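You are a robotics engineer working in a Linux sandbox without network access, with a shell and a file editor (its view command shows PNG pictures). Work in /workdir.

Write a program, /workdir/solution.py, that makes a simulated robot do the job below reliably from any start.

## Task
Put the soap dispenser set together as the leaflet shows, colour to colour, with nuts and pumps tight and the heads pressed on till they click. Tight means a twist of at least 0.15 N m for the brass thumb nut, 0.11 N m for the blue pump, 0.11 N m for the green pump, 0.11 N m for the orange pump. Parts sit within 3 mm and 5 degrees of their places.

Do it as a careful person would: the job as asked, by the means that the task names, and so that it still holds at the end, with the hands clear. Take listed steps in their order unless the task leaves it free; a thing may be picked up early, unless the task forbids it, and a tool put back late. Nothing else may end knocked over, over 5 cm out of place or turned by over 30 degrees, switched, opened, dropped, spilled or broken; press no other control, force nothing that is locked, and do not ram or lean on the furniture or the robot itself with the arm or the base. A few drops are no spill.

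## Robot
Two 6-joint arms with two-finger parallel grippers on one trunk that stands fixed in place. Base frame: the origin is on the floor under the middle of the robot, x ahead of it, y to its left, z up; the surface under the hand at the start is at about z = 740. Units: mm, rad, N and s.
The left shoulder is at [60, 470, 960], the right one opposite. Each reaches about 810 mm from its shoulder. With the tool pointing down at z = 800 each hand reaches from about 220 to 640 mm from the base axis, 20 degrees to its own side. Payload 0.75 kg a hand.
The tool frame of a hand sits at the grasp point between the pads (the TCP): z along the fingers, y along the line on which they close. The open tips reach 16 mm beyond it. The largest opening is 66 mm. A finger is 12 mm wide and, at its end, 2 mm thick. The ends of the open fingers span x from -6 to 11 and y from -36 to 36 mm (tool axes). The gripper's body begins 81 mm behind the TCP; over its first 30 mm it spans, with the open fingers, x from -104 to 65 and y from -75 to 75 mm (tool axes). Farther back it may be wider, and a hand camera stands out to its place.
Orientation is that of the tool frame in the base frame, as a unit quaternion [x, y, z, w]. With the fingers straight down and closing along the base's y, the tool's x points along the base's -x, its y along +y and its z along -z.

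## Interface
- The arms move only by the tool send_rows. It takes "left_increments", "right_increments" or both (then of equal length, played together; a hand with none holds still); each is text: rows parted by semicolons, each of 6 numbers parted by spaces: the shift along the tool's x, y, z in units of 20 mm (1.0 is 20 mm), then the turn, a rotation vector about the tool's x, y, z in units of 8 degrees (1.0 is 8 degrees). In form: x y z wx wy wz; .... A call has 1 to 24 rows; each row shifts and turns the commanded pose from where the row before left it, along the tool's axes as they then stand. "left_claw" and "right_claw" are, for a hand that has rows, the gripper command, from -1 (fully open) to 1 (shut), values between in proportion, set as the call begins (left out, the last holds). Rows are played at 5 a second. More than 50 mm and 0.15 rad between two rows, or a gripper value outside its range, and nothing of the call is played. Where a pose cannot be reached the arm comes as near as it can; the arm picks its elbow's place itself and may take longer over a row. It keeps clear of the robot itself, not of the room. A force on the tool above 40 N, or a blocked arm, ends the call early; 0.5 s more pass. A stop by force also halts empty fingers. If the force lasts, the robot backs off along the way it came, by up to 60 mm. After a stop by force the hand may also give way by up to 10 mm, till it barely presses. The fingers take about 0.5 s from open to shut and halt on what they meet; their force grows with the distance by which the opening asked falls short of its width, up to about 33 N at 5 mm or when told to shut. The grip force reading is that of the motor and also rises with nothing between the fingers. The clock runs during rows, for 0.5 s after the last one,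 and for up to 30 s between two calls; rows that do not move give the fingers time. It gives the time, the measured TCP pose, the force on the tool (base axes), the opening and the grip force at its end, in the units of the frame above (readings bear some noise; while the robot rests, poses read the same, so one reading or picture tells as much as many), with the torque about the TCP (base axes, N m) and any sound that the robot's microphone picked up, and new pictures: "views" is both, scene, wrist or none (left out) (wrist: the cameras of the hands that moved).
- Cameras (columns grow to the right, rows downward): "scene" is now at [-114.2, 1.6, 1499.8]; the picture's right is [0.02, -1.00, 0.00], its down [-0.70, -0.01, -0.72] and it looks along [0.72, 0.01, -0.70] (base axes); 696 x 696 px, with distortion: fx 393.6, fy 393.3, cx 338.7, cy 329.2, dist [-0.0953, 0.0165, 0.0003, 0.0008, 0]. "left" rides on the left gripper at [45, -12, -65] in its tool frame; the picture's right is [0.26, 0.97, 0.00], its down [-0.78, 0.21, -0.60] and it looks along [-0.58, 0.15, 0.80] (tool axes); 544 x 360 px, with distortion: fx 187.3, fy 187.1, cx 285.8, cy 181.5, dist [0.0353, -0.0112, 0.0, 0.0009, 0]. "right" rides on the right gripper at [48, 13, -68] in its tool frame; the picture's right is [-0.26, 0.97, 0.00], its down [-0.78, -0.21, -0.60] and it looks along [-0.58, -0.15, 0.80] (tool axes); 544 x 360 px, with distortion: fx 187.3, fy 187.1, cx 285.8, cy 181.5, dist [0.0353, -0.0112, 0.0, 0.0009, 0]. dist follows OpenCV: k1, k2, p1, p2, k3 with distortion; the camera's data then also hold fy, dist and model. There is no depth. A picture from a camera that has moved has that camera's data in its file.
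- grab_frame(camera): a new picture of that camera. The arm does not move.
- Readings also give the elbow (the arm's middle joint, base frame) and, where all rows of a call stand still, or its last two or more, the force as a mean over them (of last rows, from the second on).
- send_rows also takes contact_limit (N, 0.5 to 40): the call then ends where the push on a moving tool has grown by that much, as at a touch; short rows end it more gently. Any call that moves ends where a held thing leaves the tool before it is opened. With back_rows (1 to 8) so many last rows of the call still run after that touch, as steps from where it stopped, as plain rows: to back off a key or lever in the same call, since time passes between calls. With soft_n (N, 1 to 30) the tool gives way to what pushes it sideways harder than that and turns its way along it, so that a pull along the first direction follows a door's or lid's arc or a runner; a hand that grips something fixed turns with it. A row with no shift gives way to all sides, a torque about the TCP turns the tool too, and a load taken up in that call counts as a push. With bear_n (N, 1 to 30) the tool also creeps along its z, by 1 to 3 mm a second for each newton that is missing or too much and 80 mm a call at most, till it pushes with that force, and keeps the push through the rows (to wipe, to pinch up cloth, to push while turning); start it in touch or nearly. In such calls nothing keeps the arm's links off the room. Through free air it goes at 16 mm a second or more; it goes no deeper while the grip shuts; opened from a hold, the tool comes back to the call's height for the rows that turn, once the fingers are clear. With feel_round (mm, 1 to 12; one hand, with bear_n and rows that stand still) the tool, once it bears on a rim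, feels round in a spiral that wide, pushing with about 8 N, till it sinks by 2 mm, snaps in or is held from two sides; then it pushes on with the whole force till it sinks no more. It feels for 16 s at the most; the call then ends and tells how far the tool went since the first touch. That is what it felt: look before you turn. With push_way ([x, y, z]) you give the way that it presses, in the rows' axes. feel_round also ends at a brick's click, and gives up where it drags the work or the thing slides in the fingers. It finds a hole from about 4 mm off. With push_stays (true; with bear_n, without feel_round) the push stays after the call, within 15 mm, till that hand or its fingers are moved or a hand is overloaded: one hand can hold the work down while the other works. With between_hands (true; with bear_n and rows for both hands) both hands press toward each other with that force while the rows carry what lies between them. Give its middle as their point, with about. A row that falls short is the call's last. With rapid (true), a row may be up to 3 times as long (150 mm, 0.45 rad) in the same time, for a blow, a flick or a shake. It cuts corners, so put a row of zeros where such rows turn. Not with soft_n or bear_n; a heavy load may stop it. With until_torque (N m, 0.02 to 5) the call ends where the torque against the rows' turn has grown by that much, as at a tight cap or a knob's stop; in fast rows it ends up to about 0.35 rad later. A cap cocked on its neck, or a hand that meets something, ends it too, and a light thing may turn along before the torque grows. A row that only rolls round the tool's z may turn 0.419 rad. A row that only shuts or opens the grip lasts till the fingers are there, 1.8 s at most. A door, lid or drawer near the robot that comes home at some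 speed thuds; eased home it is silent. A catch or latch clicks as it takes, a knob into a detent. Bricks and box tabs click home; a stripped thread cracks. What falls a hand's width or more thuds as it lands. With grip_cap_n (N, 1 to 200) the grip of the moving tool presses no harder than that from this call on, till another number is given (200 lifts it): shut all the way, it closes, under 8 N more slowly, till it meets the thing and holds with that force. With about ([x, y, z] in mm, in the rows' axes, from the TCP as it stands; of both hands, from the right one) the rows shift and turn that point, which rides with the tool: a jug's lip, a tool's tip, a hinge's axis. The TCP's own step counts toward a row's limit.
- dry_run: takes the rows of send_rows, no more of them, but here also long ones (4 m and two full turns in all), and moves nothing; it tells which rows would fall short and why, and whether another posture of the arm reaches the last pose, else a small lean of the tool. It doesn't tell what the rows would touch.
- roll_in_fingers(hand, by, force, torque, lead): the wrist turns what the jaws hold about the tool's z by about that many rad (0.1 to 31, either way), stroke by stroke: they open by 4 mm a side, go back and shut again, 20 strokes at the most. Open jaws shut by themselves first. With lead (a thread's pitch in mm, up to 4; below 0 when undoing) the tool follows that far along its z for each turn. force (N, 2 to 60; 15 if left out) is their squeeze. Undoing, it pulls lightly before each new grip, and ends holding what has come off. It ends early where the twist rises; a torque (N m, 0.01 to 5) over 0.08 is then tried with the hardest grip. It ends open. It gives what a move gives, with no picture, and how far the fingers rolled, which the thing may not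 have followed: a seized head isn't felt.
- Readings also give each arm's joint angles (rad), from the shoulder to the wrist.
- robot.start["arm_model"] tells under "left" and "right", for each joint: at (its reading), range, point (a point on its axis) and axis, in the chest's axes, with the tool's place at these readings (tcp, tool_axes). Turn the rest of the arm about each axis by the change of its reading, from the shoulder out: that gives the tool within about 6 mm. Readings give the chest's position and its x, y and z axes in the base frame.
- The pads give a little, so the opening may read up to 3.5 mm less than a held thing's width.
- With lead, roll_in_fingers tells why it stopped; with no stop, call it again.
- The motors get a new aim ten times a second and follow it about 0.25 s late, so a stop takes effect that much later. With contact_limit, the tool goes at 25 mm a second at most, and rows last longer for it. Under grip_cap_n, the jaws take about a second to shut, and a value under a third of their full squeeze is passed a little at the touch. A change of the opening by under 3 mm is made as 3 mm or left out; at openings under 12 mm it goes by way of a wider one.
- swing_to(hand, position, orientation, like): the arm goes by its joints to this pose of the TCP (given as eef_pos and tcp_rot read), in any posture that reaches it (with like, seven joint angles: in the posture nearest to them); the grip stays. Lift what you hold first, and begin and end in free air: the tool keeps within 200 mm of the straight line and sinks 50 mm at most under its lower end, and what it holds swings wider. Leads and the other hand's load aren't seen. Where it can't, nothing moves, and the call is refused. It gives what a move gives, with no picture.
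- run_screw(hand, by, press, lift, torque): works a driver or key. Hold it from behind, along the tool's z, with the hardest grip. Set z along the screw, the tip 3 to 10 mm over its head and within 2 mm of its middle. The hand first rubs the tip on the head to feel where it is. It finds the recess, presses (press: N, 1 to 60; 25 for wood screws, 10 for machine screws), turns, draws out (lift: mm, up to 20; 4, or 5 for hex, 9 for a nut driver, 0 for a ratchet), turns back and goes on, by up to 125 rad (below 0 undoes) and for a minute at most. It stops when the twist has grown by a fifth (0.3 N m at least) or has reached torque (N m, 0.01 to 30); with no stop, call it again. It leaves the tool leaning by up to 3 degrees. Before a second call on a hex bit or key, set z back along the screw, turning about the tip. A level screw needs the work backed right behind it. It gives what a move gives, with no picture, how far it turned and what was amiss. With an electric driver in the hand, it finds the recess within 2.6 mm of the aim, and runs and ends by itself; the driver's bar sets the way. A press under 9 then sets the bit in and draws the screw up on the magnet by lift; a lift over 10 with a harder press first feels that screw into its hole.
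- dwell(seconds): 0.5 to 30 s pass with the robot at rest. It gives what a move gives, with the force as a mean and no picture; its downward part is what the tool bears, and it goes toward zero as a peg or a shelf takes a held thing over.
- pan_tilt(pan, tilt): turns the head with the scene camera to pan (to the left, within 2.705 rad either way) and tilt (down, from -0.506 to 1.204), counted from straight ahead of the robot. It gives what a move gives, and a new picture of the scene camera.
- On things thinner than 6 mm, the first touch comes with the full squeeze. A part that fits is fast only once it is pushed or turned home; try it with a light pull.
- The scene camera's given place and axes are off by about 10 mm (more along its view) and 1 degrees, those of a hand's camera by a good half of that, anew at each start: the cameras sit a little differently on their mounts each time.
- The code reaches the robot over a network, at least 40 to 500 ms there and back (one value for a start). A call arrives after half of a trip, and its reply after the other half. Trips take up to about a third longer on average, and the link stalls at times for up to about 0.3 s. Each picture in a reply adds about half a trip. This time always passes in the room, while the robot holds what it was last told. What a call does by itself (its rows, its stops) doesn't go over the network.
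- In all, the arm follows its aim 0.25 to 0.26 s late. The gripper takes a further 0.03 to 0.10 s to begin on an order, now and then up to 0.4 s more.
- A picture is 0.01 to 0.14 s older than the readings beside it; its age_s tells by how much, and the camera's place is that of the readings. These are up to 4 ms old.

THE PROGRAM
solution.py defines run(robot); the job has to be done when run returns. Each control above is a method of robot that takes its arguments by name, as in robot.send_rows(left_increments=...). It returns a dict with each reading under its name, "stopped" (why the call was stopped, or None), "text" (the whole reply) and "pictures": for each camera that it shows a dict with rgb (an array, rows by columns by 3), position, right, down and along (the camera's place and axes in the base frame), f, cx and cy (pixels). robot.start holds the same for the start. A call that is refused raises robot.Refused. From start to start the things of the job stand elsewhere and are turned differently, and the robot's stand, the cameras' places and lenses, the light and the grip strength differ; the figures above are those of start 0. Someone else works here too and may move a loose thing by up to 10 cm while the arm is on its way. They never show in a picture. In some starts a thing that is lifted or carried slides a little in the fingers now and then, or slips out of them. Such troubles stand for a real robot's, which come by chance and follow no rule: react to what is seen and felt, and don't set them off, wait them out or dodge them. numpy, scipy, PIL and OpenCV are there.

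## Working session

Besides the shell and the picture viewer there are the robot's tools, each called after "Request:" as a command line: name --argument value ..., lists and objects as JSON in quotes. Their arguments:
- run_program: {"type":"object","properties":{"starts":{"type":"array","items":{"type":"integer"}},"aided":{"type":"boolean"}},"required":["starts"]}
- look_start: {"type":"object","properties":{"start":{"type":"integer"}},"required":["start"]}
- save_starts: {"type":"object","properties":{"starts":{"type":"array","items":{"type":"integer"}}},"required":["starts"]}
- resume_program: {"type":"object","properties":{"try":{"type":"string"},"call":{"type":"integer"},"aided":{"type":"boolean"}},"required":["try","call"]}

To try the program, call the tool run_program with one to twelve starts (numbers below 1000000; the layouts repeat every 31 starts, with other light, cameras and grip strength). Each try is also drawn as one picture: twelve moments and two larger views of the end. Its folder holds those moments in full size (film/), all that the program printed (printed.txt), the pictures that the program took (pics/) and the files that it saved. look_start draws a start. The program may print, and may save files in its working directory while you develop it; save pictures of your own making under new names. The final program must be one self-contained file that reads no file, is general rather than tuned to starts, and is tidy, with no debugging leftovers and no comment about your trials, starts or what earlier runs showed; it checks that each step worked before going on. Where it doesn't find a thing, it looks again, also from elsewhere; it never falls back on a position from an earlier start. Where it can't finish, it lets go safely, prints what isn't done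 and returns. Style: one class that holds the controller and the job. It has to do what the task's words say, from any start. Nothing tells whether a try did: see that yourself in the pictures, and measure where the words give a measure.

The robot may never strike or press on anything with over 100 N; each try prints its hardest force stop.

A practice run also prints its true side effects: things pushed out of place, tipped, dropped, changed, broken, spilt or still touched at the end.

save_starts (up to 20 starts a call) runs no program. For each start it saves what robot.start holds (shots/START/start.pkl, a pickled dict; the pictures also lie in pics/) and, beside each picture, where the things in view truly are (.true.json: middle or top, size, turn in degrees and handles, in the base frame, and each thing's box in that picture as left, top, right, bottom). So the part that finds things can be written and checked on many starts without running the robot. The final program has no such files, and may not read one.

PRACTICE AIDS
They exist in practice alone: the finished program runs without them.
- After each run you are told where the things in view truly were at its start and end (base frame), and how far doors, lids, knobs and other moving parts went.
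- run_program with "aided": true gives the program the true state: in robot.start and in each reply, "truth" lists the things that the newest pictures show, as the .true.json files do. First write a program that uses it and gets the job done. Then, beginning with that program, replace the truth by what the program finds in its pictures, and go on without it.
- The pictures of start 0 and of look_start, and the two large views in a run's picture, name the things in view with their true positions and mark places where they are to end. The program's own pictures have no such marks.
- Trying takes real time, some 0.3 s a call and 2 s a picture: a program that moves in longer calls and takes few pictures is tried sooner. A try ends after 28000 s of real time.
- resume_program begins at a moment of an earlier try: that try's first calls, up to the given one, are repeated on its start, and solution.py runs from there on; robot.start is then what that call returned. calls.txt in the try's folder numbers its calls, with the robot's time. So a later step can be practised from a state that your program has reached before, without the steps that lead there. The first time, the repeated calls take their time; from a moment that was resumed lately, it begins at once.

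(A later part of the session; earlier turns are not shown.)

```bash
cd /workdir && cat src/e_motion.py src/f_survey.py
```

```text
# --------------------------------------------------------------- the program

STIFFNESS = np.array([72.0, 230, 260, 80, 90, 10.4])
SAG = np.array([0, 3.0, 2.15, 8, 8, 0]) / 1000
FRICTION = np.array([2.3, 3.8, 3.3, 3, 3.3, 2.6]) / 1000
FRICTION_UNDER_LOAD = 0.0015
ROW_UNITS = np.r_[[20.0] * 3, [np.radians(8)] * 3]
BAR_WEIGHT, FULL_GRIP = 2.8, 200
NO_PUSH = np.zeros(6)
ORDER = ([f"{colour} bottle" for colour in COLOURS[::-1]] + ["neck bar", "left nut", "right nut"]
         + [f"{colour} {kind}" for kind in ("pump", "head") for colour in COLOURS])

# Heights above its seat at which a part hovers, is stirred and has surely entered, for each mouth that it passes.
MOUTHS = {"bottle": [(27, 15, 8)], "bar": [(29, 13.5, 6.5)], "nut": [(10, 1.5, 3)],
          "pump": [(114, 102, 95), (15, 5, 5)], "head": [(10, 1.5, 3)]}
# How widely a part is stirred: a radius and a turn.
STIRS = {"bottle": (2.0, 0.04), "bar": (1.2, 0.008), "nut": (1.0, 0), "pump": (1.8, 0), "head": (1.6, 0)}
# A thread's travel and pitch, the grips (N) that run it down and tighten it, and the twist (N m) to reach.
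THREADS = {"nut": Record(travel=6.5, pitch=1.0, light=8, firm=15, tight=0.23),
           "pump": Record(travel=4.4, pitch=3.0, light=8, firm=13, tight=0.18)}
BOTTLE_PLAY = np.radians(6.0)
SNAP_TRAVEL = 6.0
Setback = RuntimeError


class Assembler:
    """Holds the controller, what is known of the table, and the job."""

    def __init__(self, robot):
        self.robot = robot
        self.reading = robot.start
        self.arms = {}
        for hand in HANDS:
            q = self.read_joints(hand)
            self.arms[hand] = Record(offset=np.zeros(6), mount=MOUNTS[hand], aim=q - SAG * gravity_torque(hand, q),
                                     goal=q, drag=np.zeros(6), push=np.zeros(6),
                                     held=None, grip=None, hold=None, sight=None)
        self.things, self.homes, self.area = {}, {}, None
        self.fitted, self.done, self.lost = [], [], set()
        self.floor = TABLE + 125

    # ---- moving the arms

    def read_joints(self, hand):
        """The motors' angles, refined by the finer reading of the tool's place."""
        q = np.delete(np.array(self.reading[hand + "_joint angles"], float), 2)
        place = forward(hand, q)[:3, 3]
        J = jacobian(hand, q, place)[:3]
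        return q + J.T @ np.linalg.solve(J @ J.T + 2e4 * np.eye(3), self.reading[hand + "_eef_pos"] - place)

    def joints(self, hand):
        return self.read_joints(hand) + self.arms[hand].offset

    def tool(self, hand):
        return forward(hand, self.joints(hand))

    def target(self, hand):
        return forward(hand, self.arms[hand].goal)

    def gap(self, hand):
        return float(self.reading[hand + "_finger_gap"])

    def note(self, reply):
        if "time" in reply:
            self.reading = reply
        return reply

    def command_for(self, hand, q):
        """The motors' aim that brings the soft joints to q, against weight, friction and the wanted push."""
        arm = self.arms[hand]
        wrench = arm.push + np.r_[0, 0, BAR_WEIGHT * (arm.held == "neck bar"), 0, 0, 0]
        torque = jacobian(hand, q, apply(forward(hand, q), PAD)).T @ (wrench * [0.001, 0.001, 0.001, 1, 1, 1])
        load = gravity_torque(hand, q)
        friction = FRICTION + FRICTION_UNDER_LOAD * np.abs(load - torque)
        return q - arm.offset - SAG * load + arm.drag * friction + torque / STIFFNESS

    def send(self, hand, aims, **options):
        """Plays a list of the motors' aims; a call that is cut short is a setback."""
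        arm = self.arms[hand]
        poses = [forward(hand, aim) for aim in [arm.aim] + aims]
        rows = []
        for before, after in zip(poses, poses[1:]):
            step = to_vector(inverse(before) @ after)
            parts = int(max(np.linalg.norm(step[:3]) / 48, np.linalg.norm(step[3:]) / 0.145)) + 1
            marks = [between(before, after, k / parts) for k in range(parts + 1)]
            rows += [to_vector(inverse(a) @ b) / ROW_UNITS for a, b in zip(marks, marks[1:])]
        arm.aim = aims[-1]
        for first in range(0, len(rows), 24):
            text = "; ".join(" ".join(f"{value:.5f}" for value in row) for row in rows[first:first + 24])
            reply = self.note(self.robot.send_rows(**{hand + "_increments": text}, **options))
            if reply["stopped"] or "out of reach" in reply["text"]:
                arm.aim, arm.goal = self.read_joints(hand), self.joints(hand)
                arm.drag, arm.push = np.zeros(6), np.zeros(6)
                raise Setback(f"the {hand} arm stopped: {reply['stopped'] or 'out of reach'}")
        return reply

    def play(self, hand, path, push=None, **options):
        """Moves through joint angles; a push (N and N m, base axes) is given for each of them or for the last."""
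        arm = self.arms[hand]
        pushes = arm.push if push is None else np.array(push, float)
        if pushes.ndim == 1:
            pushes = np.linspace(arm.push, pushes, len(path) + 1)[1:]
        aims = []
        for q, arm.push in zip(path, pushes):
            arm.drag = np.clip(arm.drag + (q - arm.goal) / 0.0012, -1, 1)
            arm.goal = q
            aims.append(self.command_for(hand, q))
        return self.send(hand, aims, **options)

    def follow(self, hand, poses, **options):
        path = joint_path(hand, poses, self.arms[hand].goal)
        if path is None:
            raise Setback(f"the {hand} arm can't follow its way")
        return self.play(hand, path, **options)

    def slide(self, hand, T, step=20.0, **options):
        """Moves the tool along a straight line."""
        return self.follow(hand, straight(self.target(hand), T, step), **options)

    def settle(self, hand, tolerance=1.0, tries=5):
        """Corrects what the soft joints fell short, by their readings."""
        arm = self.arms[hand]
        extra = np.zeros(6)
        for _ in range(tries):
            miss = apply(self.target(hand), PAD) - apply(self.tool(hand), PAD)
            if np.linalg.norm(miss * [1, 1, 0.6]) < tolerance:
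                break
            short = arm.goal - self.joints(hand)
            extra = (extra + 0.5 * np.clip(short, -0.008, 0.008)) * (arm.drag * np.sign(short) > 0.9)
            arm.drag = np.clip(short / 0.002, -1, 1)
            self.send(hand, [self.command_for(hand, arm.goal) + extra])

    def swing(self, hand, q):
        """Goes by the joints; this also sets the commanded pose anew."""
        arm = self.arms[hand]
        arm.drag = np.clip((q - self.joints(hand)) / 0.002, -1, 1)
        aim = self.command_for(hand, q)
        T = forward(hand, aim)
        try:
            reply = self.note(self.robot.swing_to(hand=hand, position=T[:3, 3].tolist(), like=np.insert(aim, 2, 0).tolist(),
                                                  orientation=Rotation.from_matrix(T[:3, :3]).as_quat().tolist()))
        except self.robot.Refused as refusal:
            raise Setback(f"the {hand} arm can't swing: {refusal}") from None
        arm.aim, arm.goal = aim, q
        if reply["stopped"]:
            arm.aim, arm.goal = self.read_joints(hand), self.joints(hand)
            raise Setback(f"the {hand} arm stopped: {reply['stopped']}")

    def set_gap(self, hand, gap, rows=2, **options):
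        claw = float(np.clip(1 - 2 * gap / OPEN, -1, 1))
        return self.send(hand, [self.arms[hand].aim] * rows, **{hand + "_claw": claw}, **options)

    def look(self, hand):
        """A new view of a hand's camera, with the fingers blanked out."""
        arm = self.arms[hand]
        view = new_view(self.send(hand, [arm.aim], views="wrist")["pictures"][hand], arm.mount)
        paint(view.hidden, view, finger_ends(self.gap(hand)).pieces + finger_roots(self.gap(hand)), np.eye(4))
        view.hidden = cv2.dilate(view.hidden, np.ones((7, 7), np.uint8))
        view.hand, view.joints = hand, self.read_joints(hand)
        view.T = camera_pose(view, arm.offset, arm.mount)
        if self.gap(hand) > OPEN - 3:
            arm.sight = Record(K=view.K, lens=view.lens, hidden=view.hidden)
        if arm.held:
            self.measure_grip(hand, view)
        return view

    def measure_grip(self, hand, view):
        """Finds the held part in the fingers, and blanks it out of the view."""
        arm, tool = self.arms[hand], self.tool(hand)
        thing, hold = self.things[arm.held], arm.hold
        fit = fit_grip(view, thing.shape, tool, hold.grip, hold.swell or (0.0, 0.8), self.obstacles())
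        if self.gap(hand) < max(hold.width - 8, 0.8):
            raise Setback(f"the {arm.held} isn't in the fingers")
        if fit.share > 0.3:
            arm.grip = inverse(tool) @ fit.T
            if fit.slid or not hold.swell:
                hold.grip, hold.swell = arm.grip, (fit.swell, 0.4)
        thing.T = tool @ arm.grip
        covered = paint(np.zeros_like(view.hidden), view, thing.shape.pieces, thing.T)
        view.hidden = view.hidden | cv2.dilate(covered, np.ones((7, 7), np.uint8))

    def obstacles(self, *left_out):
        """What stands on the table, but for what a hand holds and the names that are left out."""
        held = [arm.held for arm in self.arms.values()]
        return [thing for name, thing in self.things.items() if name not in held and name not in left_out]

    def balls(self, hand):
        """The hand with what it holds."""
        arm = self.arms[hand]
        balls = hand_balls(round(self.gap(hand)))
        return np.vstack([balls, carried(self.things[arm.held].shape, arm.grip)]) if arm.held else balls

    def travel(self, hand, q):
        """Swings to joint angles by a way that is free."""
        way = route(hand, self.arms[hand].goal, q, self.balls(hand), self.obstacles(), self.floor)
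        if way is None:
            raise Setback(f"the {hand} arm has no free way")
        for stop in way:
            start = self.arms[hand].goal
            for piece in np.linspace(start, stop, int(np.abs((stop - start) * SWEEP).max()) + 2)[1:-1]:
                if abs(piece[4]) > 0.3:
                    self.swing(hand, piece)
            self.swing(hand, stop)

    def park(self, hand):
        if np.abs(self.arms[hand].goal - PARKED).max() > 0.05:
            self.travel(hand, PARKED)

    # ---- finding the stand, calibrating and surveying

    def find_stand(self):
        """Finds the stand roughly with the head's camera."""
        for pan, tilt in ((0, 0.85), (0.3, 0.75), (-0.3, 0.75)):
            picture = self.note(self.robot.pan_tilt(pan=pan, tilt=tilt))["pictures"]["scene"]
            axes = np.array([picture[name] for name in ("right", "down", "along")]).T
            view = new_view(picture, pose(axes, picture["position"]), near=False)
            fit = find_plate([view], STAND, TABLE, *WORKSPACE)
            if fit.share > 0.4:
                self.things["stand"] = Record(shape=STAND, T=fit.T)
                self.things["leaflet"] = Record(shape=LEAFLET, T=find_leaflet([view], fit.T))
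                return
        raise Setback("the stand is not to be seen")

    def view_stand(self, hand, count=10):
        """Views of the stand from postures that differ as much as they can, each with the stand's edges in it."""
        stand = self.things["stand"].T
        target = apply(stand, (0, -40 * MIRROR[hand], 30))
        poses = aimed_at(target, 215, range(-180, 180, 20), (5, 20, 35, 50), range(-180, 180, 45))
        q, cost = rate(hand, poses, hand_balls(OPEN), self.obstacles(), self.floor, least=25)
        q, poses = q[cost < 3], poses[cost < 3]
        marks = np.c_[q * [5, 3, 3, 0.8, 1.5, 0.7], 3 * poses[:, :2, 2]]
        chosen = [np.argmax(np.linalg.norm(marks - marks.mean(0), axis=1))]
        while len(chosen) < count:
            chosen.append(np.argmax(np.linalg.norm(marks[:, None] - marks[chosen], axis=2).min(1)))
        views = []
        for view in self.tour(hand, q[chosen]):
            rough = max((fit_shape([view], STAND, lambda x: nudged(T, x), (12, 12, 12, 0.05, 0.05, 0.05), (9, 6, 4, 3, 2))
                         for T in plate_guesses([view], STAND, TABLE, stand[:2, 3], (70, 70))), key=lambda fit: fit.share)
            view.match = match_edges(view, STAND, rough.T, 2) if rough.share > 0.35 else None
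            views.append(view)
        return views

    def tour(self, hand, stops):
        """Views from postures, the nearest one next; those that can't be got at are left out."""
        stops = list(stops)
        while stops:
            q = stops.pop(np.argmin([np.abs((q - self.arms[hand].goal) * SWEEP).sum() for q in stops]))
            try:
                self.travel(hand, q)
            except Setback:
                continue
            yield self.look(hand)

    def calibrate(self, views):
        """Fits both arms' joint offsets and camera mounts, and the stand's pose, to views of the stand."""
        first = self.things["stand"].T
        fingers = {hand: match_fingers([view for view in views if view.hand == hand], MOUNTS[hand]) for hand in HANDS}

        def unpack(x):
            return ({hand: (x[at:at + 6], nudged(MOUNTS[hand], x[at + 6:at + 12])) for hand, at in zip(HANDS, (3, 15))},
                    nudged(first, np.r_[x[:2], 0, 0, 0, x[2]]))

        def gaps(x):
            arms, stand = unpack(x)
            return np.concatenate([edge_gaps(view.match, inverse(camera_pose(view, *arms[view.hand])) @ stand)
                                   for view in views if view.match]
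                                  + [edge_gaps(fingers[hand], inverse(arms[hand][1])) for hand in HANDS])

        spread = np.r_[25, 25, 0.03, np.tile([0.018, 0.008, 0.008, 0.05, 0.03, 0.035, 6, 5, 6, 0.008, 0.008, 0.008], 2)]
        x = zero = np.zeros(len(spread))
        for tolerance, reach in ((30, 0), (8, 0), (3, 4), (1.5, 2), (1.0, 2), (0.8, 0)):
            x, _ = robust_fit(gaps, x, zero, spread, tolerance)
            arms, stand = unpack(x)
            for view in views if reach else ():
                view.T = camera_pose(view, *arms[view.hand])
                view.match = match_edges(view, STAND, stand, reach)
        for hand, arm in self.arms.items():
            arm.goal = arm.goal - arm.offset + arms[hand][0]
            arm.offset, arm.mount = arms[hand]
        leaflet = self.things["leaflet"]
        self.things["stand"].T, leaflet.T = stand, stand @ inverse(first) @ leaflet.T
        return min(fit_level([view for view in views if view.hand == hand], STAND, stand, reaches=(2,)).share
                   for hand in HANDS)

    def view_table(self, hand, cells, count, distances=(190, 230)):
        """Views that between them show points on the table from near by, from above and more than once."""
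        sight = self.arms[hand].sight
        poses = []
        for spot in cells[np.linspace(0, len(cells) - 1, min(len(cells), 14)).astype(int)]:
            toward = np.degrees(np.arctan2(*(spot - SHOULDER[hand])[1::-1]))
            poses += [aimed_at(spot, distance, toward + np.array([0, 30, -30]), range(0, 61, 15),
                               (0, 60, -60, 120, -120, 160, -160)) for distance in distances]
        poses = np.vstack(poses)
        q, cost = rate(hand, poses, hand_balls(OPEN), self.obstacles(), self.floor, least=25)
        able = np.argsort(cost)[:min(np.isfinite(cost).sum(), 700)]
        quality = np.zeros((len(able), len(cells)))
        tall = [thing for thing in self.obstacles() if thing.shape.high[2] > 100]
        for row, T in zip(quality, poses[able]):
            sight.T = T @ self.arms[hand].mount
            rays = sight.T[:3, 3] - cells
            distance = np.linalg.norm(rays, axis=1)
            shown = in_sight(sight, project(sight, cells), 20) & (rays @ sight.T[:3, 2] < 0)
            shown[shown] = unobstructed(sight, cells[shown], tall, 8)
            row[:] = shown * np.clip(2 - distance / 280, 0, 1) * np.minimum(1.2 * rays[:, 2] / distance, 1)
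        need, stops = np.ones(len(cells)), []
        for _ in range(min(count, len(able))):
            best = np.argmax(quality @ need / (1 + 0.04 * cost[able]))
            stops.append(q[able[best]])
            need *= 1 - 0.65 * quality[best]
            quality[np.linalg.norm(poses[able, :3, 3] - poses[able[best], :3, 3], axis=1) < 30] *= 0.5
        return list(self.tour(hand, stops))

    def view_area(self, centre, reach, count):
        """Views of a stretch of the table, each hand taking its own side."""
        cells = level_grid(centre, reach, TABLE + 12, 40).reshape(-1, 3)
        views = []
        for hand in HANDS:
            side = cells[MIRROR[hand] * cells[:, 1] < 30]
            if len(side) > len(cells) / 4:
                self.park(OTHER[hand])
                self.set_gap(hand, OPEN)
                views += self.view_table(hand, side, count)
        return views

    def place(self, name, T):
        """Notes where a thing is; what is fitted to the stand goes with it."""
        motion = T @ inverse(self.things[name].T)
        for other in [name] + (self.fitted if name == "stand" else []):
            self.things[other].T = motion @ self.things[other].T

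    def locate(self, name, views, centre, reach):
        """Finds a thing in views of a stretch of the table; False if it doesn't show."""
        shape, others = SHAPES[name], self.obstacles(name, *self.lost)
        if shape.kind in RESTING and shape is not BAR:
            fit = find_part(views, shape, others, centre, reach)
            found = fit is not None and fit.score > 0.3
        else:
            heights = (TABLE + REST.high[2], TABLE) if shape is BAR else (TABLE,)
            fit = max((find_plate(views, shape, height, centre, reach, others) for height in heights),
                      key=lambda fit: fit.share)
            found = fit.share > 0.35
        if found:
            self.things.setdefault(name, Record(shape=shape, T=fit.T))
            self.place(name, fit.T)
            self.lost.discard(name)
        return found

    def search(self, name):
        """Looks for a thing where it was last seen, and then all over the table."""
        areas = [(*WORKSPACE, 11), (WORKSPACE[0], np.add(WORKSPACE[1], 40), 14)]
        if name in self.things:
            thing = self.things[name]
            areas.insert(0, (apply(thing.T, thing.shape.middle)[:2], (130, 130), 5))
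        views = []
        self.floor = TABLE + SHAPES[name].high[2]
        for centre, reach, count in areas:
            views += self.view_area(centre, reach, count)
            if views and self.locate(name, views, centre, reach):
                self.floor = TABLE
                return
        raise Setback(f"the {name} is not to be found")

    def survey(self):
        """Calibrates the arms and finds all things on the table."""
        for hand in HANDS:
            self.set_gap(hand, OPEN)
            self.park(hand)
        self.find_stand()
        views = []
        for hand in HANDS:
            self.park(OTHER[hand])
            views += self.view_stand(hand)
        if self.calibrate(views) < 0.4:
            raise Setback("the arms and the stand don't agree")
        views += self.view_area(*WORKSPACE, 11)
        self.things["leaflet"].T = find_leaflet(views, self.things["stand"].T)
        for name in [name for name in list(SHAPES)[1:] if not self.locate(name, views, *WORKSPACE)]:
            self.search(name)
        self.things["rest"] = Record(shape=REST, T=shifted(self.things["neck bar"].T, -REST.high[2] * UP))
        self.things["left nut"], self.things["right nut"] = sorted(
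            (self.things["left nut"], self.things["right nut"]), key=lambda nut: -nut.T[1, 3])
        self.homes = {name: thing.T for name, thing in self.things.items()}
        self.area = ConvexHull([apply(thing.T, thing.shape.middle)[:2] for thing in self.obstacles("leaflet")]).equations
        self.floor = TABLE
```

```bash
cd /workdir && cat src/g_handling.py src/h_job.py; cat dev/trace.py mk.py
```

```text
    # ---- taking things up and putting them down

    def refit(self, name, views, spread=None):
        """Fits a thing anew to views from near by; False if it isn't seen where it was thought to be."""
        thing = self.things[name]
        if spread is None and (thing.shape.kind not in RESTING or thing.shape is BAR):
            spread = (4, 4, 0.8, 0.002, 0.002, 0.02)
        fit = fit_part(views, thing.shape, thing.T, spread, reaches=(9, 6, 4, 3, 2),
                       blockers=self.obstacles(name, *self.lost))
        if fit.share > 0.35:
            self.place(name, fit.T)
        return fit.share > 0.35

    def sight(self, name, views):
        """Refits a thing that has to be there, and first the stand if it is fitted to that."""
        if name in self.fitted:
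            self.sight("stand", views)
        if not self.refit(name, views, (1.5, 1.5, 2, 0.01, 0.01, 0.1) if name in self.fitted else None):
            self.lost.add(name)
            raise Setback(f"the {name} isn't where it was")

    def withdraw(self, hand):
        """Draws the hand, with what it holds, out into the open."""
        arm, T = self.arms[hand], self.target(hand)
        ways = ways_up(T) if arm.held else ways_back(T)
        way = way_out(hand, arm.goal, self.balls(hand), self.obstacles(), ways)
        for stop in way.stops if way else [shifted(T, ways[0][0])]:
            self.slide(hand, stop, 10)

    def reach_for(self, name, move):
        """Brings the open hand round a thing, correcting by sight."""
        hand, thing = move.hand, self.things[name]
        self.park(OTHER[hand])
        self.set_gap(hand, move.opening)
        self.travel(hand, move.entry.q)
        views = [self.look(hand)]
        self.sight(name, views)
        for stop in move.entry.stops[-2::-1]:
            self.slide(hand, thing.T @ inverse(move.T) @ stop, 10)
            views.append(self.look(hand))
            self.sight(name, views)
        for other, neighbour in self.things.items():
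            near = np.linalg.norm(apply(neighbour.T, neighbour.shape.corners) - thing.T[:3, 3], axis=1).min() < 110
            if near and other not in (name, "leaflet", *self.fitted) and name not in self.fitted:
                self.refit(other, views)
        way = straight(self.target(hand), thing.T @ move.grasp, 8)
        if clearance(hand_balls(move.opening), np.array(way), self.obstacles()).min() < 0.3:
            raise Setback(f"there is no room to take the {name} that way")
        self.follow(hand, way)
        self.settle(hand, 1.2, 3)

    def take(self, name, move):
        """Grips a thing and measures how it sits in the fingers."""
        hand, arm, thing = move.hand, self.arms[move.hand], self.things[name]
        self.reach_for(name, move)
        self.set_gap(hand, 0, grip_cap_n=FULL_GRIP)
        arm.held, arm.grip = name, inverse(self.tool(hand)) @ thing.T
        arm.grip[1, 3] -= apply(arm.grip, apply(move.grasp, PAD))[1]
        arm.hold = Record(width=move.width, opening=move.opening, fits=move.fits, grip=arm.grip, swell=None)
        return self.look(hand)

    def pick_up(self, name, move):
        self.take(name, move)
        self.withdraw(move.hand)
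        self.look(move.hand)

    def let_go(self, hand):
        """Takes the strain off the arm and opens the fingers."""
        arm = self.arms[hand]
        self.things[arm.held].T, arm.held = self.tool(hand) @ arm.grip, None
        self.play(hand, [self.joints(hand)] * 2, push=NO_PUSH)
        self.set_gap(hand, arm.hold.opening)

    def hold_table(self, hand):
        """The grip that a hand has, as a table of grasps."""
        arm = self.arms[hand]
        row = Record(pose=inverse(arm.grip), width=arm.hold.width, opening=arm.hold.opening, cost=0, fits=arm.hold.fits)
        return table_of(self.things[arm.held].shape.kind, [row])

    def stopover(self, hand, later=None):
        """The best way to lay the held part down, to be taken up anew or later on."""
        name = self.arms[hand].held
        thing, things, hold = self.things[name], self.obstacles(), self.hold_table(hand)
        places = [(0, self.homes[name])] if thing.shape is BAR else free_places(thing.shape, thing.T, things + (later or []), self.area)
        fittings = fitting_costs(thing.shape, self.goals(name), later or things)
        stops = stopovers(thing.shape, places, [(hand, hold, 0)], fittings, later or things)
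        return first_free(put_moves(hand, hold, stops, things, 40, DETOUR), thing.shape, things)

    def lay_down(self, move):
        hand, arm = move.hand, self.arms[move.hand]
        name = arm.held
        self.travel(hand, move.lift.q)
        self.look(hand)
        for stop in move.lift.stops[-2::-1]:
            self.slide(hand, stop, 10)
        tool = move.T @ inverse(arm.grip)
        lowest = apply(move.T, self.things[name].shape.corners)[:, 2].min()
        self.slide(hand, shifted(tool, (max(lowest, TABLE) - lowest - 1.5) * UP), 6)
        self.let_go(hand)
        self.withdraw(hand)
        self.things[name].T = move.T
        self.sight(name, [self.look(hand)])

    # ---- fitting the parts

    def support_of(self, name):
        colour, kind = name.split()
        return {"pump": colour + " bottle", "head": colour + " pump"}.get(kind, "stand")

    def seat_of(self, name):
        """Where a part sits before it is tightened or pressed; pumps and heads go by what bears them."""
        seat = self.things["stand"].T @ pose(None, (0, *SEATS[name]))
        support = self.support_of(name)
        if support in self.fitted:
            bearer = self.things[support]
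            seat[:2, 3] = apply(bearer.T, (0, 0, bearer.shape.high[2]))[:2]
        return seat

    def goals(self, name):
        """The poses in which a part may be seated, each with a cost. A head can be turned to the front afterwards."""
        seat = self.seat_of(name)
        if SHAPES[name].kind != "head":
            return [(0, seat)]
        return [(abs(turn) / 120, seat @ pose(rot_z(np.radians(180 + turn)))) for turn in range(-180, 180, 30)]

    def fitting(self, hand):
        """The best way to bring the held part down onto its seat."""
        name = self.arms[hand].held
        hold, lift = self.hold_table(hand), LIFT[SHAPES[name].kind]
        for move in sorted(put_moves(hand, hold, self.goals(name), self.obstacles(), lift, hold.fitting), key=lambda move: move.cost):
            tool = forward(hand, move.q)
            move.rise = joint_path(hand, straight(tool, shifted(tool, (lift + 10) * UP), 15), move.q)
            if move.rise:
                return move
        return None

    def peck(self, hand, goal, hover, stirred, entered, radius, turn):
        """Lifts the tool, lowers it toward a goal, stirs, and lowers it on."""
        start, above = self.target(hand), shifted(goal, hover * UP)
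        stops = [start, shifted(start, max(above[2, 3] - start[2, 3], 0) * UP), above, shifted(goal, stirred * UP)]
        poses = [T for a, b, step in zip(stops, stops[1:], (6, 8, 3)) for T in straight(a, b, step)]
        for a in np.arange(1, 9) * np.pi / 4:
            stir = radius * min(a / 1.5, 1) * np.array([np.cos(a), np.sin(a), 0])
            poses.append(shifted(turned_about(stops[-1], apply(goal, PAD), turn * np.sin(2 * a)), stir))
        self.follow(hand, poses + straight(stops[-1], shifted(goal, min(entered - 3, stirred) * UP), 3))

    def seat(self, name, move):
        """Sets the held part on its counterpart by sight, and feels for the mouth where it is caught."""
        hand, arm, kind = move.hand, self.arms[move.hand], SHAPES[name].kind
        spin = inverse(self.seat_of(name)) @ move.T
        spin = pose(rot_z(heading(spin)))

        def goal():
            return self.seat_of(name) @ spin @ inverse(arm.grip)

        def miss():
            return (self.tool(hand) @ arm.grip)[:3, 3] - self.seat_of(name)[:3, 3]

        self.travel(hand, move.rise[-1])
        views = [self.look(hand)]
        self.sight(self.support_of(name), views)
        for hover, stirred, entered in MOUTHS[kind]:
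            for count in range(15):
                if count % 3 == 0:
                    self.slide(hand, shifted(goal(), hover * UP), 8)
                    views = views[-2:] + [self.look(hand)]
                    self.sight(self.support_of(name), views)
                radius, turn = STIRS[kind]
                aside = 0.55 * radius * np.sqrt(count) * np.array([np.cos(2.4 * count), np.sin(2.4 * count), 0])
                self.peck(hand, shifted(goal(), aside), hover, stirred, entered, radius, turn)
                if miss()[2] < entered:
                    break
            else:
                self.slide(hand, shifted(self.target(hand), (LIFT[kind] - miss()[2]) * UP), 8)
                raise Setback(f"the {name} doesn't go in")
        for _ in range(3):
            self.slide(hand, shifted(goal(), miss() * [1, 1, 0] - 2.5 * UP), 4)
            if miss()[2] < 2:
                break
            self.peck(hand, self.target(hand), 0, 0, 3, *STIRS[kind])
        self.let_go(hand)
        self.fitted.append(name)
        self.things[name].T = self.seat_of(name) @ spin
        self.withdraw(hand)
        self.check_seat(name, [self.look(hand)])

    def check_seat(self, name, views, sunk=0.0):
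        """Makes sure by sight that a part sits upright in its place, or so much below it."""
        seen = self.refit("stand", views) and self.refit(name, views, (1, 1, 5, 0.03, 0.03, 0.1))
        off = self.things[name].T[:3, 3] - self.seat_of(name)[:3, 3] + sunk * UP
        if not seen or np.abs(off).max() > 3.5 or lean(self.things[name].T) > 5:
            self.fitted.remove(name)
            raise Setback(f"the {name} doesn't sit right")

    # ---- turning and pressing

    def swing_round(self, hand, axis, angle, **options):
        """Turns the tool about the vertical through a point, and rests a moment."""
        start = self.target(hand)
        turns = np.linspace(0, angle, int(abs(angle) / 0.14) + 2)[1:]
        return self.follow(hand, [turned_about(start, axis, turn) for turn in [*turns, angle, angle, angle]], **options)

    def twist(self, hand):
        """The torque against a clockwise turn, from the wrist's last joint alone, which has the least friction."""
        down = self.tool(hand)[:3, 2]
        return np.dot(self.reading[hand + "_ft_torque"], down) / down[2]

    def tighten(self, name):
        """Runs a nut or pump down with a grip that slips, then tightens it in small steps till the twist is reached."""
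        thing, thread = self.things[name], THREADS[SHAPES[name].kind]
        move = first_free(turn_moves(thing.shape, thing.T, [-4.7], self.obstacles(name)), thing.shape, self.obstacles(name), False)
        if move is None:
            raise Setback(f"no hand can turn the {name}")
        hand = move.hand
        self.reach_for(name, move)
        self.swing_round(hand, thing.T[:3, 3], move.angle)
        idle, snug, turned = self.twist(hand), False, 0.0
        whole = 2 * np.pi * thread.travel / thread.pitch
        while turned < 2 * whole + 3 * abs(move.angle):
            self.swing_round(hand, thing.T[:3, 3], -move.angle)
            self.centre_on(name, move, min(turned / whole, 1) * thread.travel)
            self.set_gap(hand, 0, grip_cap_n=thread.firm if snug else thread.light)
            steps = int(abs(move.angle) / 0.07) if snug else 1
            for _ in range(min(steps, 12)):
                self.swing_round(hand, thing.T[:3, 3], move.angle / steps, push=[0, 0, -2, 0, 0, 0])
                turned += abs(move.angle) / steps
                if snug and self.twist(hand) - idle > thread.tight:
                    return self.finish_turning(name, move)
            snug = self.twist(hand) - idle > 0.1 or turned > 1.2 * whole
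            self.set_gap(hand, move.opening)
            self.swing_round(hand, thing.T[:3, 3], move.angle * (1 - min(steps, 12) / steps), push=NO_PUSH)
        raise Setback(f"the {name} doesn't get tight")

    def centre_on(self, name, move, sunk):
        """Sets the open hand on a part's axis, a little toward where the stand began, so that it doesn't wander."""
        hand, thing = move.hand, self.things[name]
        self.sight(name, [self.look(hand)])
        thing.T = pose(move.T[:3, :3], np.r_[thing.T[:2, 3], self.seat_of(name)[2, 3] - sunk])
        home = apply(self.homes["stand"] @ inverse(self.things["stand"].T), thing.T[:3, 3]) - thing.T[:3, 3]
        self.slide(hand, shifted(thing.T @ move.grasp, np.clip(0.2 * home, -1.5, 1.5) * [1, 1, 0]), 5)

    def finish_turning(self, name, move):
        """Lets go of a tight part. A pump has turned its bottle to the end of its play, which is taken back."""
        hand, thing = move.hand, self.things[name]
        back = BOTTLE_PLAY if thing.shape.kind == "pump" else 0
        self.swing_round(hand, thing.T[:3, 3], back + 0.015, push=NO_PUSH)
        self.set_gap(hand, move.opening)
        travel = THREADS[thing.shape.kind].travel
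        thing.T[2, 3] = self.seat_of(name)[2, 3] - travel
        self.withdraw(hand)
        self.check_seat(name, [self.look(hand)], travel)

    def askew(self, name):
        """The turn that brings a head's spout to the front."""
        return wrap(heading(self.things["stand"].T) + np.pi - heading(self.things[name].T))

    def press_on(self, name):
        """Turns a head's spout to the front and presses the head down till it clicks."""
        thing = self.things[name]
        for _ in range(5):
            angle = self.askew(name)
            moves = turn_moves(thing.shape, thing.T, [angle, angle - 2 * np.pi * np.sign(angle)], self.obstacles(name))
            move = first_free(moves, thing.shape, self.obstacles(name), False)
            if move is None:
                raise Setback(f"no hand can turn the {name}")
            hand = move.hand
            self.take(name, move)
            self.swing_round(hand, thing.T[:3, 3], move.angle)
            for _ in range(3):
                self.sight("stand", [self.look(hand)])
                if not np.radians(1.2) < abs(self.askew(name)) < np.radians(15):
                    break
                self.swing_round(hand, thing.T[:3, 3], self.askew(name))
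            clicked = abs(self.askew(name)) < np.radians(2.5) and any(self.press(hand, force) for force in (23, 28, 33, 38))
            self.let_go(hand)
            self.withdraw(hand)
            self.check_seat(name, [self.look(hand)], SNAP_TRAVEL * clicked)
            if clicked:
                return
        raise Setback(f"the {name} doesn't click")

    def press(self, hand, force):
        """Presses straight down and eases off again in one move; True if that made a click."""
        pushes = np.outer([0.2, 0.4, 0.6, 0.7, 0.8, 0.9, 1, 1, 1, 0.8, 0.6, 0.4, 0.2, 0, 0], [0, 0, -force, 0, 0, 0])
        down = joint_path(hand, [shifted(self.tool(hand), -3 * UP)], self.arms[hand].goal)
        try:
            self.play(hand, down * len(pushes), push=pushes)
        except Setback as setback:
            print(setback)
        return "snap" in self.reading["text"]

    # ---- the job

    def holder_of(self, name):
        return next((hand for hand, arm in self.arms.items() if arm.held == name), None)

    def best_pick(self, name, later=None):
        thing, things = self.things[name], self.obstacles(name)
        return first_free(pick_moves(thing.shape, thing.T, self.goals(name), things, later, self.area), thing.shape, things)

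    def fetch(self, name, later=None):
        """Gets a part into a hand, unless it is in one."""
        for _ in range(4):
            if self.holder_of(name):
                return self.holder_of(name)
            move = self.best_pick(name, later)
            if move:
                self.pick_up(name, move)
            else:
                self.make_way(name)
        raise Setback(f"the {name} can't be got at")

    def make_way(self, name):
        raise Setback(f"the {name} can't be got at")

    def set_aside(self, name, later):
        move = self.stopover(self.fetch(name, later), later)
        if move is None:
            raise Setback(f"there is no place for the {name}")
        self.lay_down(move)

    def clear_space(self):
        """Moves parts that could not be got at any more once the bottles and the bar are in."""
        for name in ORDER[4:]:
            thing = self.things[name]
            later = [Record(shape=other.shape, T=self.seat_of(key) if key in ORDER[:4] else other.T)
                     for key, other in self.things.items() if key != name]
            cost = pick_cost(thing.shape, thing.T, later)
            if np.isinf(cost) or cost > max(pick_cost(thing.shape, thing.T, self.obstacles(name)) + 3, 8):
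                self.attempt(self.set_aside, name, later)

    def fit(self, name):
        """Seats a part, by way of the table where the first grip won't do, and makes it fast."""
        for _ in range(5):
            if name in self.fitted:
                break
            hand = self.fetch(name)
            direct = self.fitting(hand)
            detour = None if direct and direct.cost < DETOUR + 5 else self.stopover(hand)
            if direct and (detour is None or direct.cost < detour.cost):
                self.seat(name, direct)
            elif detour:
                self.lay_down(detour)
        if name not in self.fitted:
            raise Setback(f"the {name} can't be brought to its place")
        kind = SHAPES[name].kind
        if kind in THREADS:
            self.tighten(name)
        elif kind == "head":
            self.press_on(name)
        self.done.append(name)

    def recover(self):
        """After a setback: lets go of what isn't held any more, draws back, and looks for what has got away."""
        for hand, arm in self.arms.items():
            if np.abs(arm.goal - PARKED).max() > 0.05:
                self.withdraw(hand)
        for name in list(self.lost):
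            self.search(name)

    def attempt(self, step, *arguments):
        """Runs a step, and after a setback again."""
        for count in range(6):
            try:
                if count:
                    self.recover()
                return step(*arguments)
            except Setback as setback:
                print(setback)
        raise Setback("that went wrong too often")

    def work(self):
        self.attempt(self.survey)
        self.clear_space()
        for name in ORDER:
            self.attempt(self.fit, name)
        for hand in HANDS:
            self.park(hand)

import pickle, time, traceback, base64, zlib
np.set_printoptions(suppress=True,linewidth=200,precision=1)
STATE=globals().get('STATE'); STOP=globals().get('STOP'); TRIES=globals().get('TRIES',1); SHOTS=globals().get('SHOTS',())
SHN={id(v):k for k,v in {**SHAPES,'leaflet':LEAFLET,'rest':REST,'barred':BARRED_STAND}.items()}
SHI={**SHAPES,'leaflet':LEAFLET,'rest':REST,'barred':BARRED_STAND}
LOG=[]; CTX=['']; FITS=[]
def tname(n):
    c,k=(n.split()+[''])[:2]
    return {'bottle':c+' dispenser bottle','nut':'brass thumb nut','head':c+' pump head'}.get(k,{'stand':'dispenser stand','rest':'bar rest'}.get(n,n))
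def wrapfit(f,tag):
    def g(views,shape,*a,**k):
        fit=f(views,shape,*a,**k)
        if CTX[0]: FITS.append((tag,fit.share,fit.swell))
        if CTX[0] and ('all' in SHOTS or shape.kind in SHOTS or (fit.share<.4 and CTX[0]!='near')):
            v=views if tag=='grip' else views[-1]; c=Record(**vars(v)); c.layers={}; c.match=None; c.rgb=v.rgb.clip(0,255).round().astype('uint8')
            LOG.append(dict(tag=tag,ctx=CTX[0],view=c,shape=SHN[id(shape)],T=fit.T,share=fit.share,args=[x for x in a if isinstance(x,np.ndarray)],time=CTX[1]))
        return fit
    return g
fit_grip=wrapfit(fit_grip,'grip'); _fit_part=fit_part
class Stop(Exception): pass
class Dev(Assembler):
    def __init__(s,robot):
        super().__init__(robot); s.truth=[]; s.t0=time.time(); s.depth=0; s.calls=0
        if STATE:
            d=pickle.loads(zlib.decompress(base64.b64decode(STATE)))
            for t in d['things'].values(): t.shape=SHI[t.shape]
            vars(s).update(d)
    def p(s,*a): print('%4.0f'%s.reading['time'],' '*s.depth+str(a[0]),*a[1:],flush=True)
    def note(s,r):
        if r.get('truth'): s.truth=r['truth']
        if 'time' in r:
            ex=[l for l in r['text'].split('\n') if ('leant' in l or 'heard' in l or 'touch' in l)]
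            if ex: print('     !',*ex)
        return super().note(r)
    def true(s,name,near=None):
        c=[t for t in s.truth if t['name']==tname(name)]
        if not c: return None
        near=s.things[name].T[:3,3] if near is None else near
        return min(c,key=lambda t:np.linalg.norm(np.array(t['centre'])-near))
    def err(s,name):
        t=s.true(name)
        if t is None: return '?'
        th=s.things[name]; sh=STAND if th.shape.kind=='stand' else th.shape
        return '%s l%.0f/%s'%(apply(th.T,(sh.low+sh.high)/2)-t['centre'],lean(th.T),t['tilt'])
    def rel(s,name):
        t,st=s.true(name),s.true('stand')
        if t is None or st is None: return '?'
        R=rot_z(np.radians(st['yaw']+90)); return '%s yaw %s tilt %s stand %s %s'%(R.T@(np.array(t['centre'])-st['centre'])+[0,-SEATS[name][0],63],t['yaw']-st['yaw'],t['tilt'],st['centre'][:2],st['yaw'])
    def checkpoint(s,tag):
        d={k:v for k,v in vars(s).items() if k not in('robot','reading','truth','t0','depth','calls')}
        d['things']={k:Record(**{**vars(t),'shape':SHN[id(t.shape)]}) for k,t in s.things.items()}
        pickle.dump(d,open('state_%07.1f_%s.pkl'%(s.reading['time'],tag.replace(' ','_')),'wb'))
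    def measure_grip(s,hand,view):
        CTX[:]=['grip',s.reading['time']]; a=s.arms[hand]; g=a.grip; n=a.held
        try: super().measure_grip(hand,view)
        finally:
            CTX[0]=''; d=to_vector(pose(None,-PAD)@a.grip@inverse(g)@pose(None,PAD))
            s.p('grip %.2f/%.1f gap %.1f'%(*FITS[-1][1:],s.gap(hand)),'d',d[:3],np.degrees(d[3:]).round(),'err',s.err(n))
    def refit(s,name,views,*a,**k):
        global fit_part
        CTX[:]=['near' if name!=getattr(s,'subject','') and name!='stand' else 'refit',s.reading['time']]; fit_part=wrapfit(_fit_part,'part'); T=s.things[name].T
        try: ok=super().refit(name,views,*a,**k)
        finally: CTX[0]=''; fit_part=_fit_part
        if not getattr(s,'quiet',0) or not ok: s.p('refit',name,'%.2f/%.1f'%FITS[-1][1:],'d',s.things[name].T[:3,3]-T[:3,3],'err',s.err(name))
        return ok
    def peck(s,hand,goal,*a):
        super().peck(hand,goal,*a); n=s.arms[hand].held
        s.p('peck',(s.tool(hand)@s.arms[hand].grip)[:3,3]-s.seat_of(n)[:3,3])
    def swing_round(s,hand,axis,angle,**o):
        r=super().swing_round(hand,axis,angle,**o)
        if angle<0: s.p('turn %.0f twist %.2f gap %.1f/%.0f'%(np.degrees(angle),s.twist(hand),s.gap(hand),s.reading[hand+'_finger_force']),apply(s.tool(hand),PAD)-apply(s.target(hand),PAD),s.rel(s.subject))
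        return r
    def attempt(s,step,*a):
        tag=step.__name__+' '+(a[0] if a and isinstance(a[0],str) else '')
        if s.things: s.checkpoint(tag)
        if STOP and STOP in tag: raise Stop
        if TRIES==1: return step(*a)
        return super().attempt(step,*a)
    def survey(s):
        if not s.homes: super().survey()
    def clear_space(s):
        if not s.fitted: super().clear_space()
    def fit(s,name):
        if name not in s.done: super().fit(name); s.p('DONE',name,s.rel(name),'real %.0f'%(time.time()-s.t0))
def mv(m): return '%s c%.0f w%d tilt%.0f e%.2f%s'%(m.hand,m.cost,m.width,180-lean(forward(m.hand,m.q)),m.q[2],' turn%.0f'%np.degrees(m.angle) if hasattr(m,'angle') else '')
def traced(name):
    f=getattr(Dev,name)
    def g(s,*a,**k):
        s.p(name.upper(),*[x if isinstance(x,(str,int)) else mv(x) for x in a if isinstance(x,(str,int)) or hasattr(x,'cost')]); s.depth+=1
        if a and isinstance(a[0],str) and a[0] in s.things: s.subject=a[0]
        q=getattr(s,'quiet',0); s.quiet=name=='tighten'
        try: return f(s,*a,**k)
        finally: s.depth-=1; s.quiet=q
    g.__name__=name; setattr(Dev,name,g)
for n in ('reach_for','seat','lay_down','tighten','press_on','search','make_way','recover','check_seat','press','drag'):
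    if hasattr(Dev,n): traced(n)
def run(robot):
    x=Dev(robot)
    try: x.work()
    except Stop: pass
    except Exception: print(''.join(traceback.format_exc().splitlines(True)[-9:]))
    finally:
        x.checkpoint('end'); pickle.dump(LOG[-150:],open('log.pkl','wb'))
#!/usr/bin/env python3
"""mk.py [KEY=val ...] [from=RUN:tagpart] : builds the traced solution.py;  mk.py final : the plain one"""
import sys,glob,base64,zlib,re
src=''.join(open(f).read() for f in sorted(glob.glob('/workdir/src/[a-y]_*.py')))
if sys.argv[1:]==['final']: open('/workdir/solution.py','w').write(src+open('/workdir/src/z_run.py').read()); sys.exit()
head='\n'; tail=''
for a in sys.argv[1:]:
    k,v=a.split('=',1)
    if k=='from':
        run,tag=v.split(':'); d=glob.glob('/workdir/runs/'+run+'*')[0]; f=sorted(glob.glob(d+'/state_*'+tag+'*.pkl'))[0]; t=float(f.split('state_')[1].split('_')[0])
        calls=[l.split() for l in open(d+'/calls.txt')]; n=[c[0] for c in calls if c[0].isdigit() and abs(float(c[1])-t)<.11]
        print('resume',d.split('/')[-1],'call',n,f.split('/')[-1]); head+='STATE=%r\n'%base64.b64encode(zlib.compress(open(f,'rb').read()))
    elif k=='with': tail+=open(v).read()
    else: head+='%s=%s\n'%(k,v)
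open('/workdir/solution.py','w').write(src+head+open('/workdir/dev/trace.py').read()+tail)
```

```bash
cd /workdir && tail -45 runs/041_start9/printed.txt; ls runs/041_start9; tail -22 runs/041_start9/calls.txt | cut -c1-260
```

```text
 352  peck [-0.7 -1.2  6.4]
 359  CHECK_SEAT neck bar
 359   refit stand 0.84/-0.8 d [-0.7 -2.4  0. ] err [-0.3 -2.8 -0.8] l0/0
 359   refit neck bar 0.96/0.2 d [0.  0.7 0.2] err [ 0.6 -1.2 -0.3] l0/0
 359 DONE neck bar [ -1.  -1. 110.] yaw 180.0 tilt 0 stand [418.0, 50.0] -90.0 real 145
 359 REACH_FOR left nut left c3 w24 tilt10 e2.41
 367  refit left nut 0.84/0.1 d [ 0.7 -0.4 -0.2] err [ 1.4 -0.5  0.3] l0/0
 369  refit left nut 0.91/0.2 d [-0.  -0.1 -0.4] err [ 1.4 -0.6 -0.1] l0/0
 369  refit rest 0.70/-0.5 d [ 4.8 -1.4 -0.2] err [ 5.1  2.7 -1. ] l0/0
 374 grip 0.79/0.4 gap 24.4 d [-0.8 -0.2 -0.4] [0. 1. 0.] err [ 1.3 -0.2 -0.6] l1/0
 376 grip 0.82/0.5 gap 24.4 d [ 0.3 -0.1 -0.2] [0. 1. 0.] err [ 0.8 -0.2  0.5] l2/0
 376 SEAT left nut left c1 w24 tilt12 e1.77
 380  grip 0.84/0.5 gap 24.4 d [-0.1  0.1  0.1] [ 0. -0. -0.] err [ 0.5 -0.5 -0.8] l0/2
 380  refit stand 0.77/-0.7 d [ 1.8  1.3 -0. ] err [ 1.5 -1.4 -0.8] l0/0
 383  grip 0.81/0.4 gap 24.4 d [-0.1 -0.   0.1] [ 0. -0.  0.] err [ 1.3 -0.6 -0.7] l0/2
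 383  refit stand 0.75/-0.3 d [ 0.4 -0.8  0.1] err [ 1.9 -2.1 -0.6] l0/0
 387  peck [0.9 0.5 0.1]
 394  CHECK_SEAT left nut
 394   refit stand 0.76/-0.1 d [-0.  -0.4  0.1] err [ 1.8 -2.5 -0.6] l0/0
 394   refit left nut 0.85/0.1 d [ 1.1  1.1 -1.5] err [ 1.7 -1.4 -1.9] l1/0
 394 TIGHTEN left nut
 394  REACH_FOR left nut left c3 w24 tilt1 e1.58 turn-269
 399   refit stand 0.71/0.1 d [-0.8  1.6  0. ] err [ 1.  -1.  -0.6] l0/0
 399   refit left nut 0.83/0.3 d [-0.8 -0.5 -0.7] err [ 0.7 -0.3 -2.6] l0/0
 402   refit stand 0.81/0.2 d [-0.4  0.1 -0. ] err [ 0.6 -0.8 -0.6] l0/0
 402   refit left nut 0.88/0.3 d [-0.   0.2  0.1] err [ 0.6 -0.  -2.6] l0/0
 414  turn -269 twist 0.05 gap 36.3/0 [-0.3 -1.2 -1.4] [  0.   0. 128.] yaw 233.0 tilt 0 stand [418.0, 50.0] -90.0
 436  turn -269 twist -0.01 gap 23.8/6 [-1.4 -2.2 -0.2] [  0.   0. 127.] yaw -33.0 tilt 0 stand [418.0, 50.0] -90.0
 461  turn -269 twist -0.00 gap 23.8/9 [ 0.1 -0.9 -1.3] [  0.   0. 126.] yaw 57.0 tilt 0 stand [418.0, 50.0] -90.0
 487  turn -269 twist 0.03 gap 23.7/8 [-1.1 -1.2 -0.4] [  0.   0. 126.] yaw 146.0 tilt 0 stand [418.0, 50.0] -90.0
 512  turn -269 twist 0.02 gap 23.8/8 [-1.3 -1.2  0.6] [ -1.   0. 125.] yaw 236.0 tilt 0 stand [418.0, 50.0] -90.0
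 537  turn -269 twist 0.04 gap 23.7/8 [-1.5 -1.3  0. ] [ -1.   0. 124.] yaw -33.0 tilt 0 stand [418.0, 50.0] -90.0
 562  turn -269 twist -0.00 gap 23.7/8 [-1.3 -1.4  1.6] [  0.   0. 123.] yaw 56.0 tilt 0 stand [417.0, 50.0] -90.0
 588  turn -269 twist 0.07 gap 23.8/9 [-0.7 -1.1  2. ] [  0.   0. 123.] yaw 147.0 tilt 0 stand [417.0, 50.0] -90.0
 613  turn -269 twist 0.12 gap 23.7/8 [-1.2 -1.6  2.8] [  0.   0. 122.] yaw 237.0 tilt 0 stand [417.0, 50.0] -90.0
  File "solution.py", line 1316, in follow
    return self.play(hand, path, **options)
           ~~~~~~~~~^^^^^^^^^^^^^^^^^^^^^^^
  File "solution.py", line 1310, in play
    return self.send(hand, aims, **options)
           ~~~~~~~~~^^^^^^^^^^^^^^^^^^^^^^^
  File "solution.py", line 1296, in send
    raise Setback(f"the {hand} arm stopped: {reply['stopped'] or 'out of reach'}")
RuntimeError: the left arm stopped: stopped in row 16 (left hand): the held thing left the tool; the commanded pose is now the measured one

calls.txt
film
film.png
log.pkl
pics
printed.txt
solution.py
state_00202.4_fit_orange_bottle.pkl
state_00202.4_survey_.pkl
state_00246.7_fit_green_bottle.pkl
state_00284.3_fit_blue_bottle.pkl
state_00322.3_fit_neck_bar.pkl
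state_00359.3_fit_left_nut.pkl
state_00633.7_end.pkl
310 575.8 s send_rows
311 576.9 s send_rows
312 579.0 s send_rows
313 584.6 s send_rows
314 587.9 s send_rows
315 589.5 s send_rows
316 591.0 s send_rows
317 596.5 s send_rows
318 599.9 s send_rows
319 600.8 s send_rows
320 601.9 s send_rows
321 604.0 s send_rows
322 609.6 s send_rows
323 613.0 s send_rows
324 614.3 s send_rows
325 615.9 s send_rows
326 621.4 s send_rows
327 624.8 s send_rows
328 625.7 s send_rows
329 626.8 s send_rows
330 628.9 s send_rows
331 633.7 s send_rows
```

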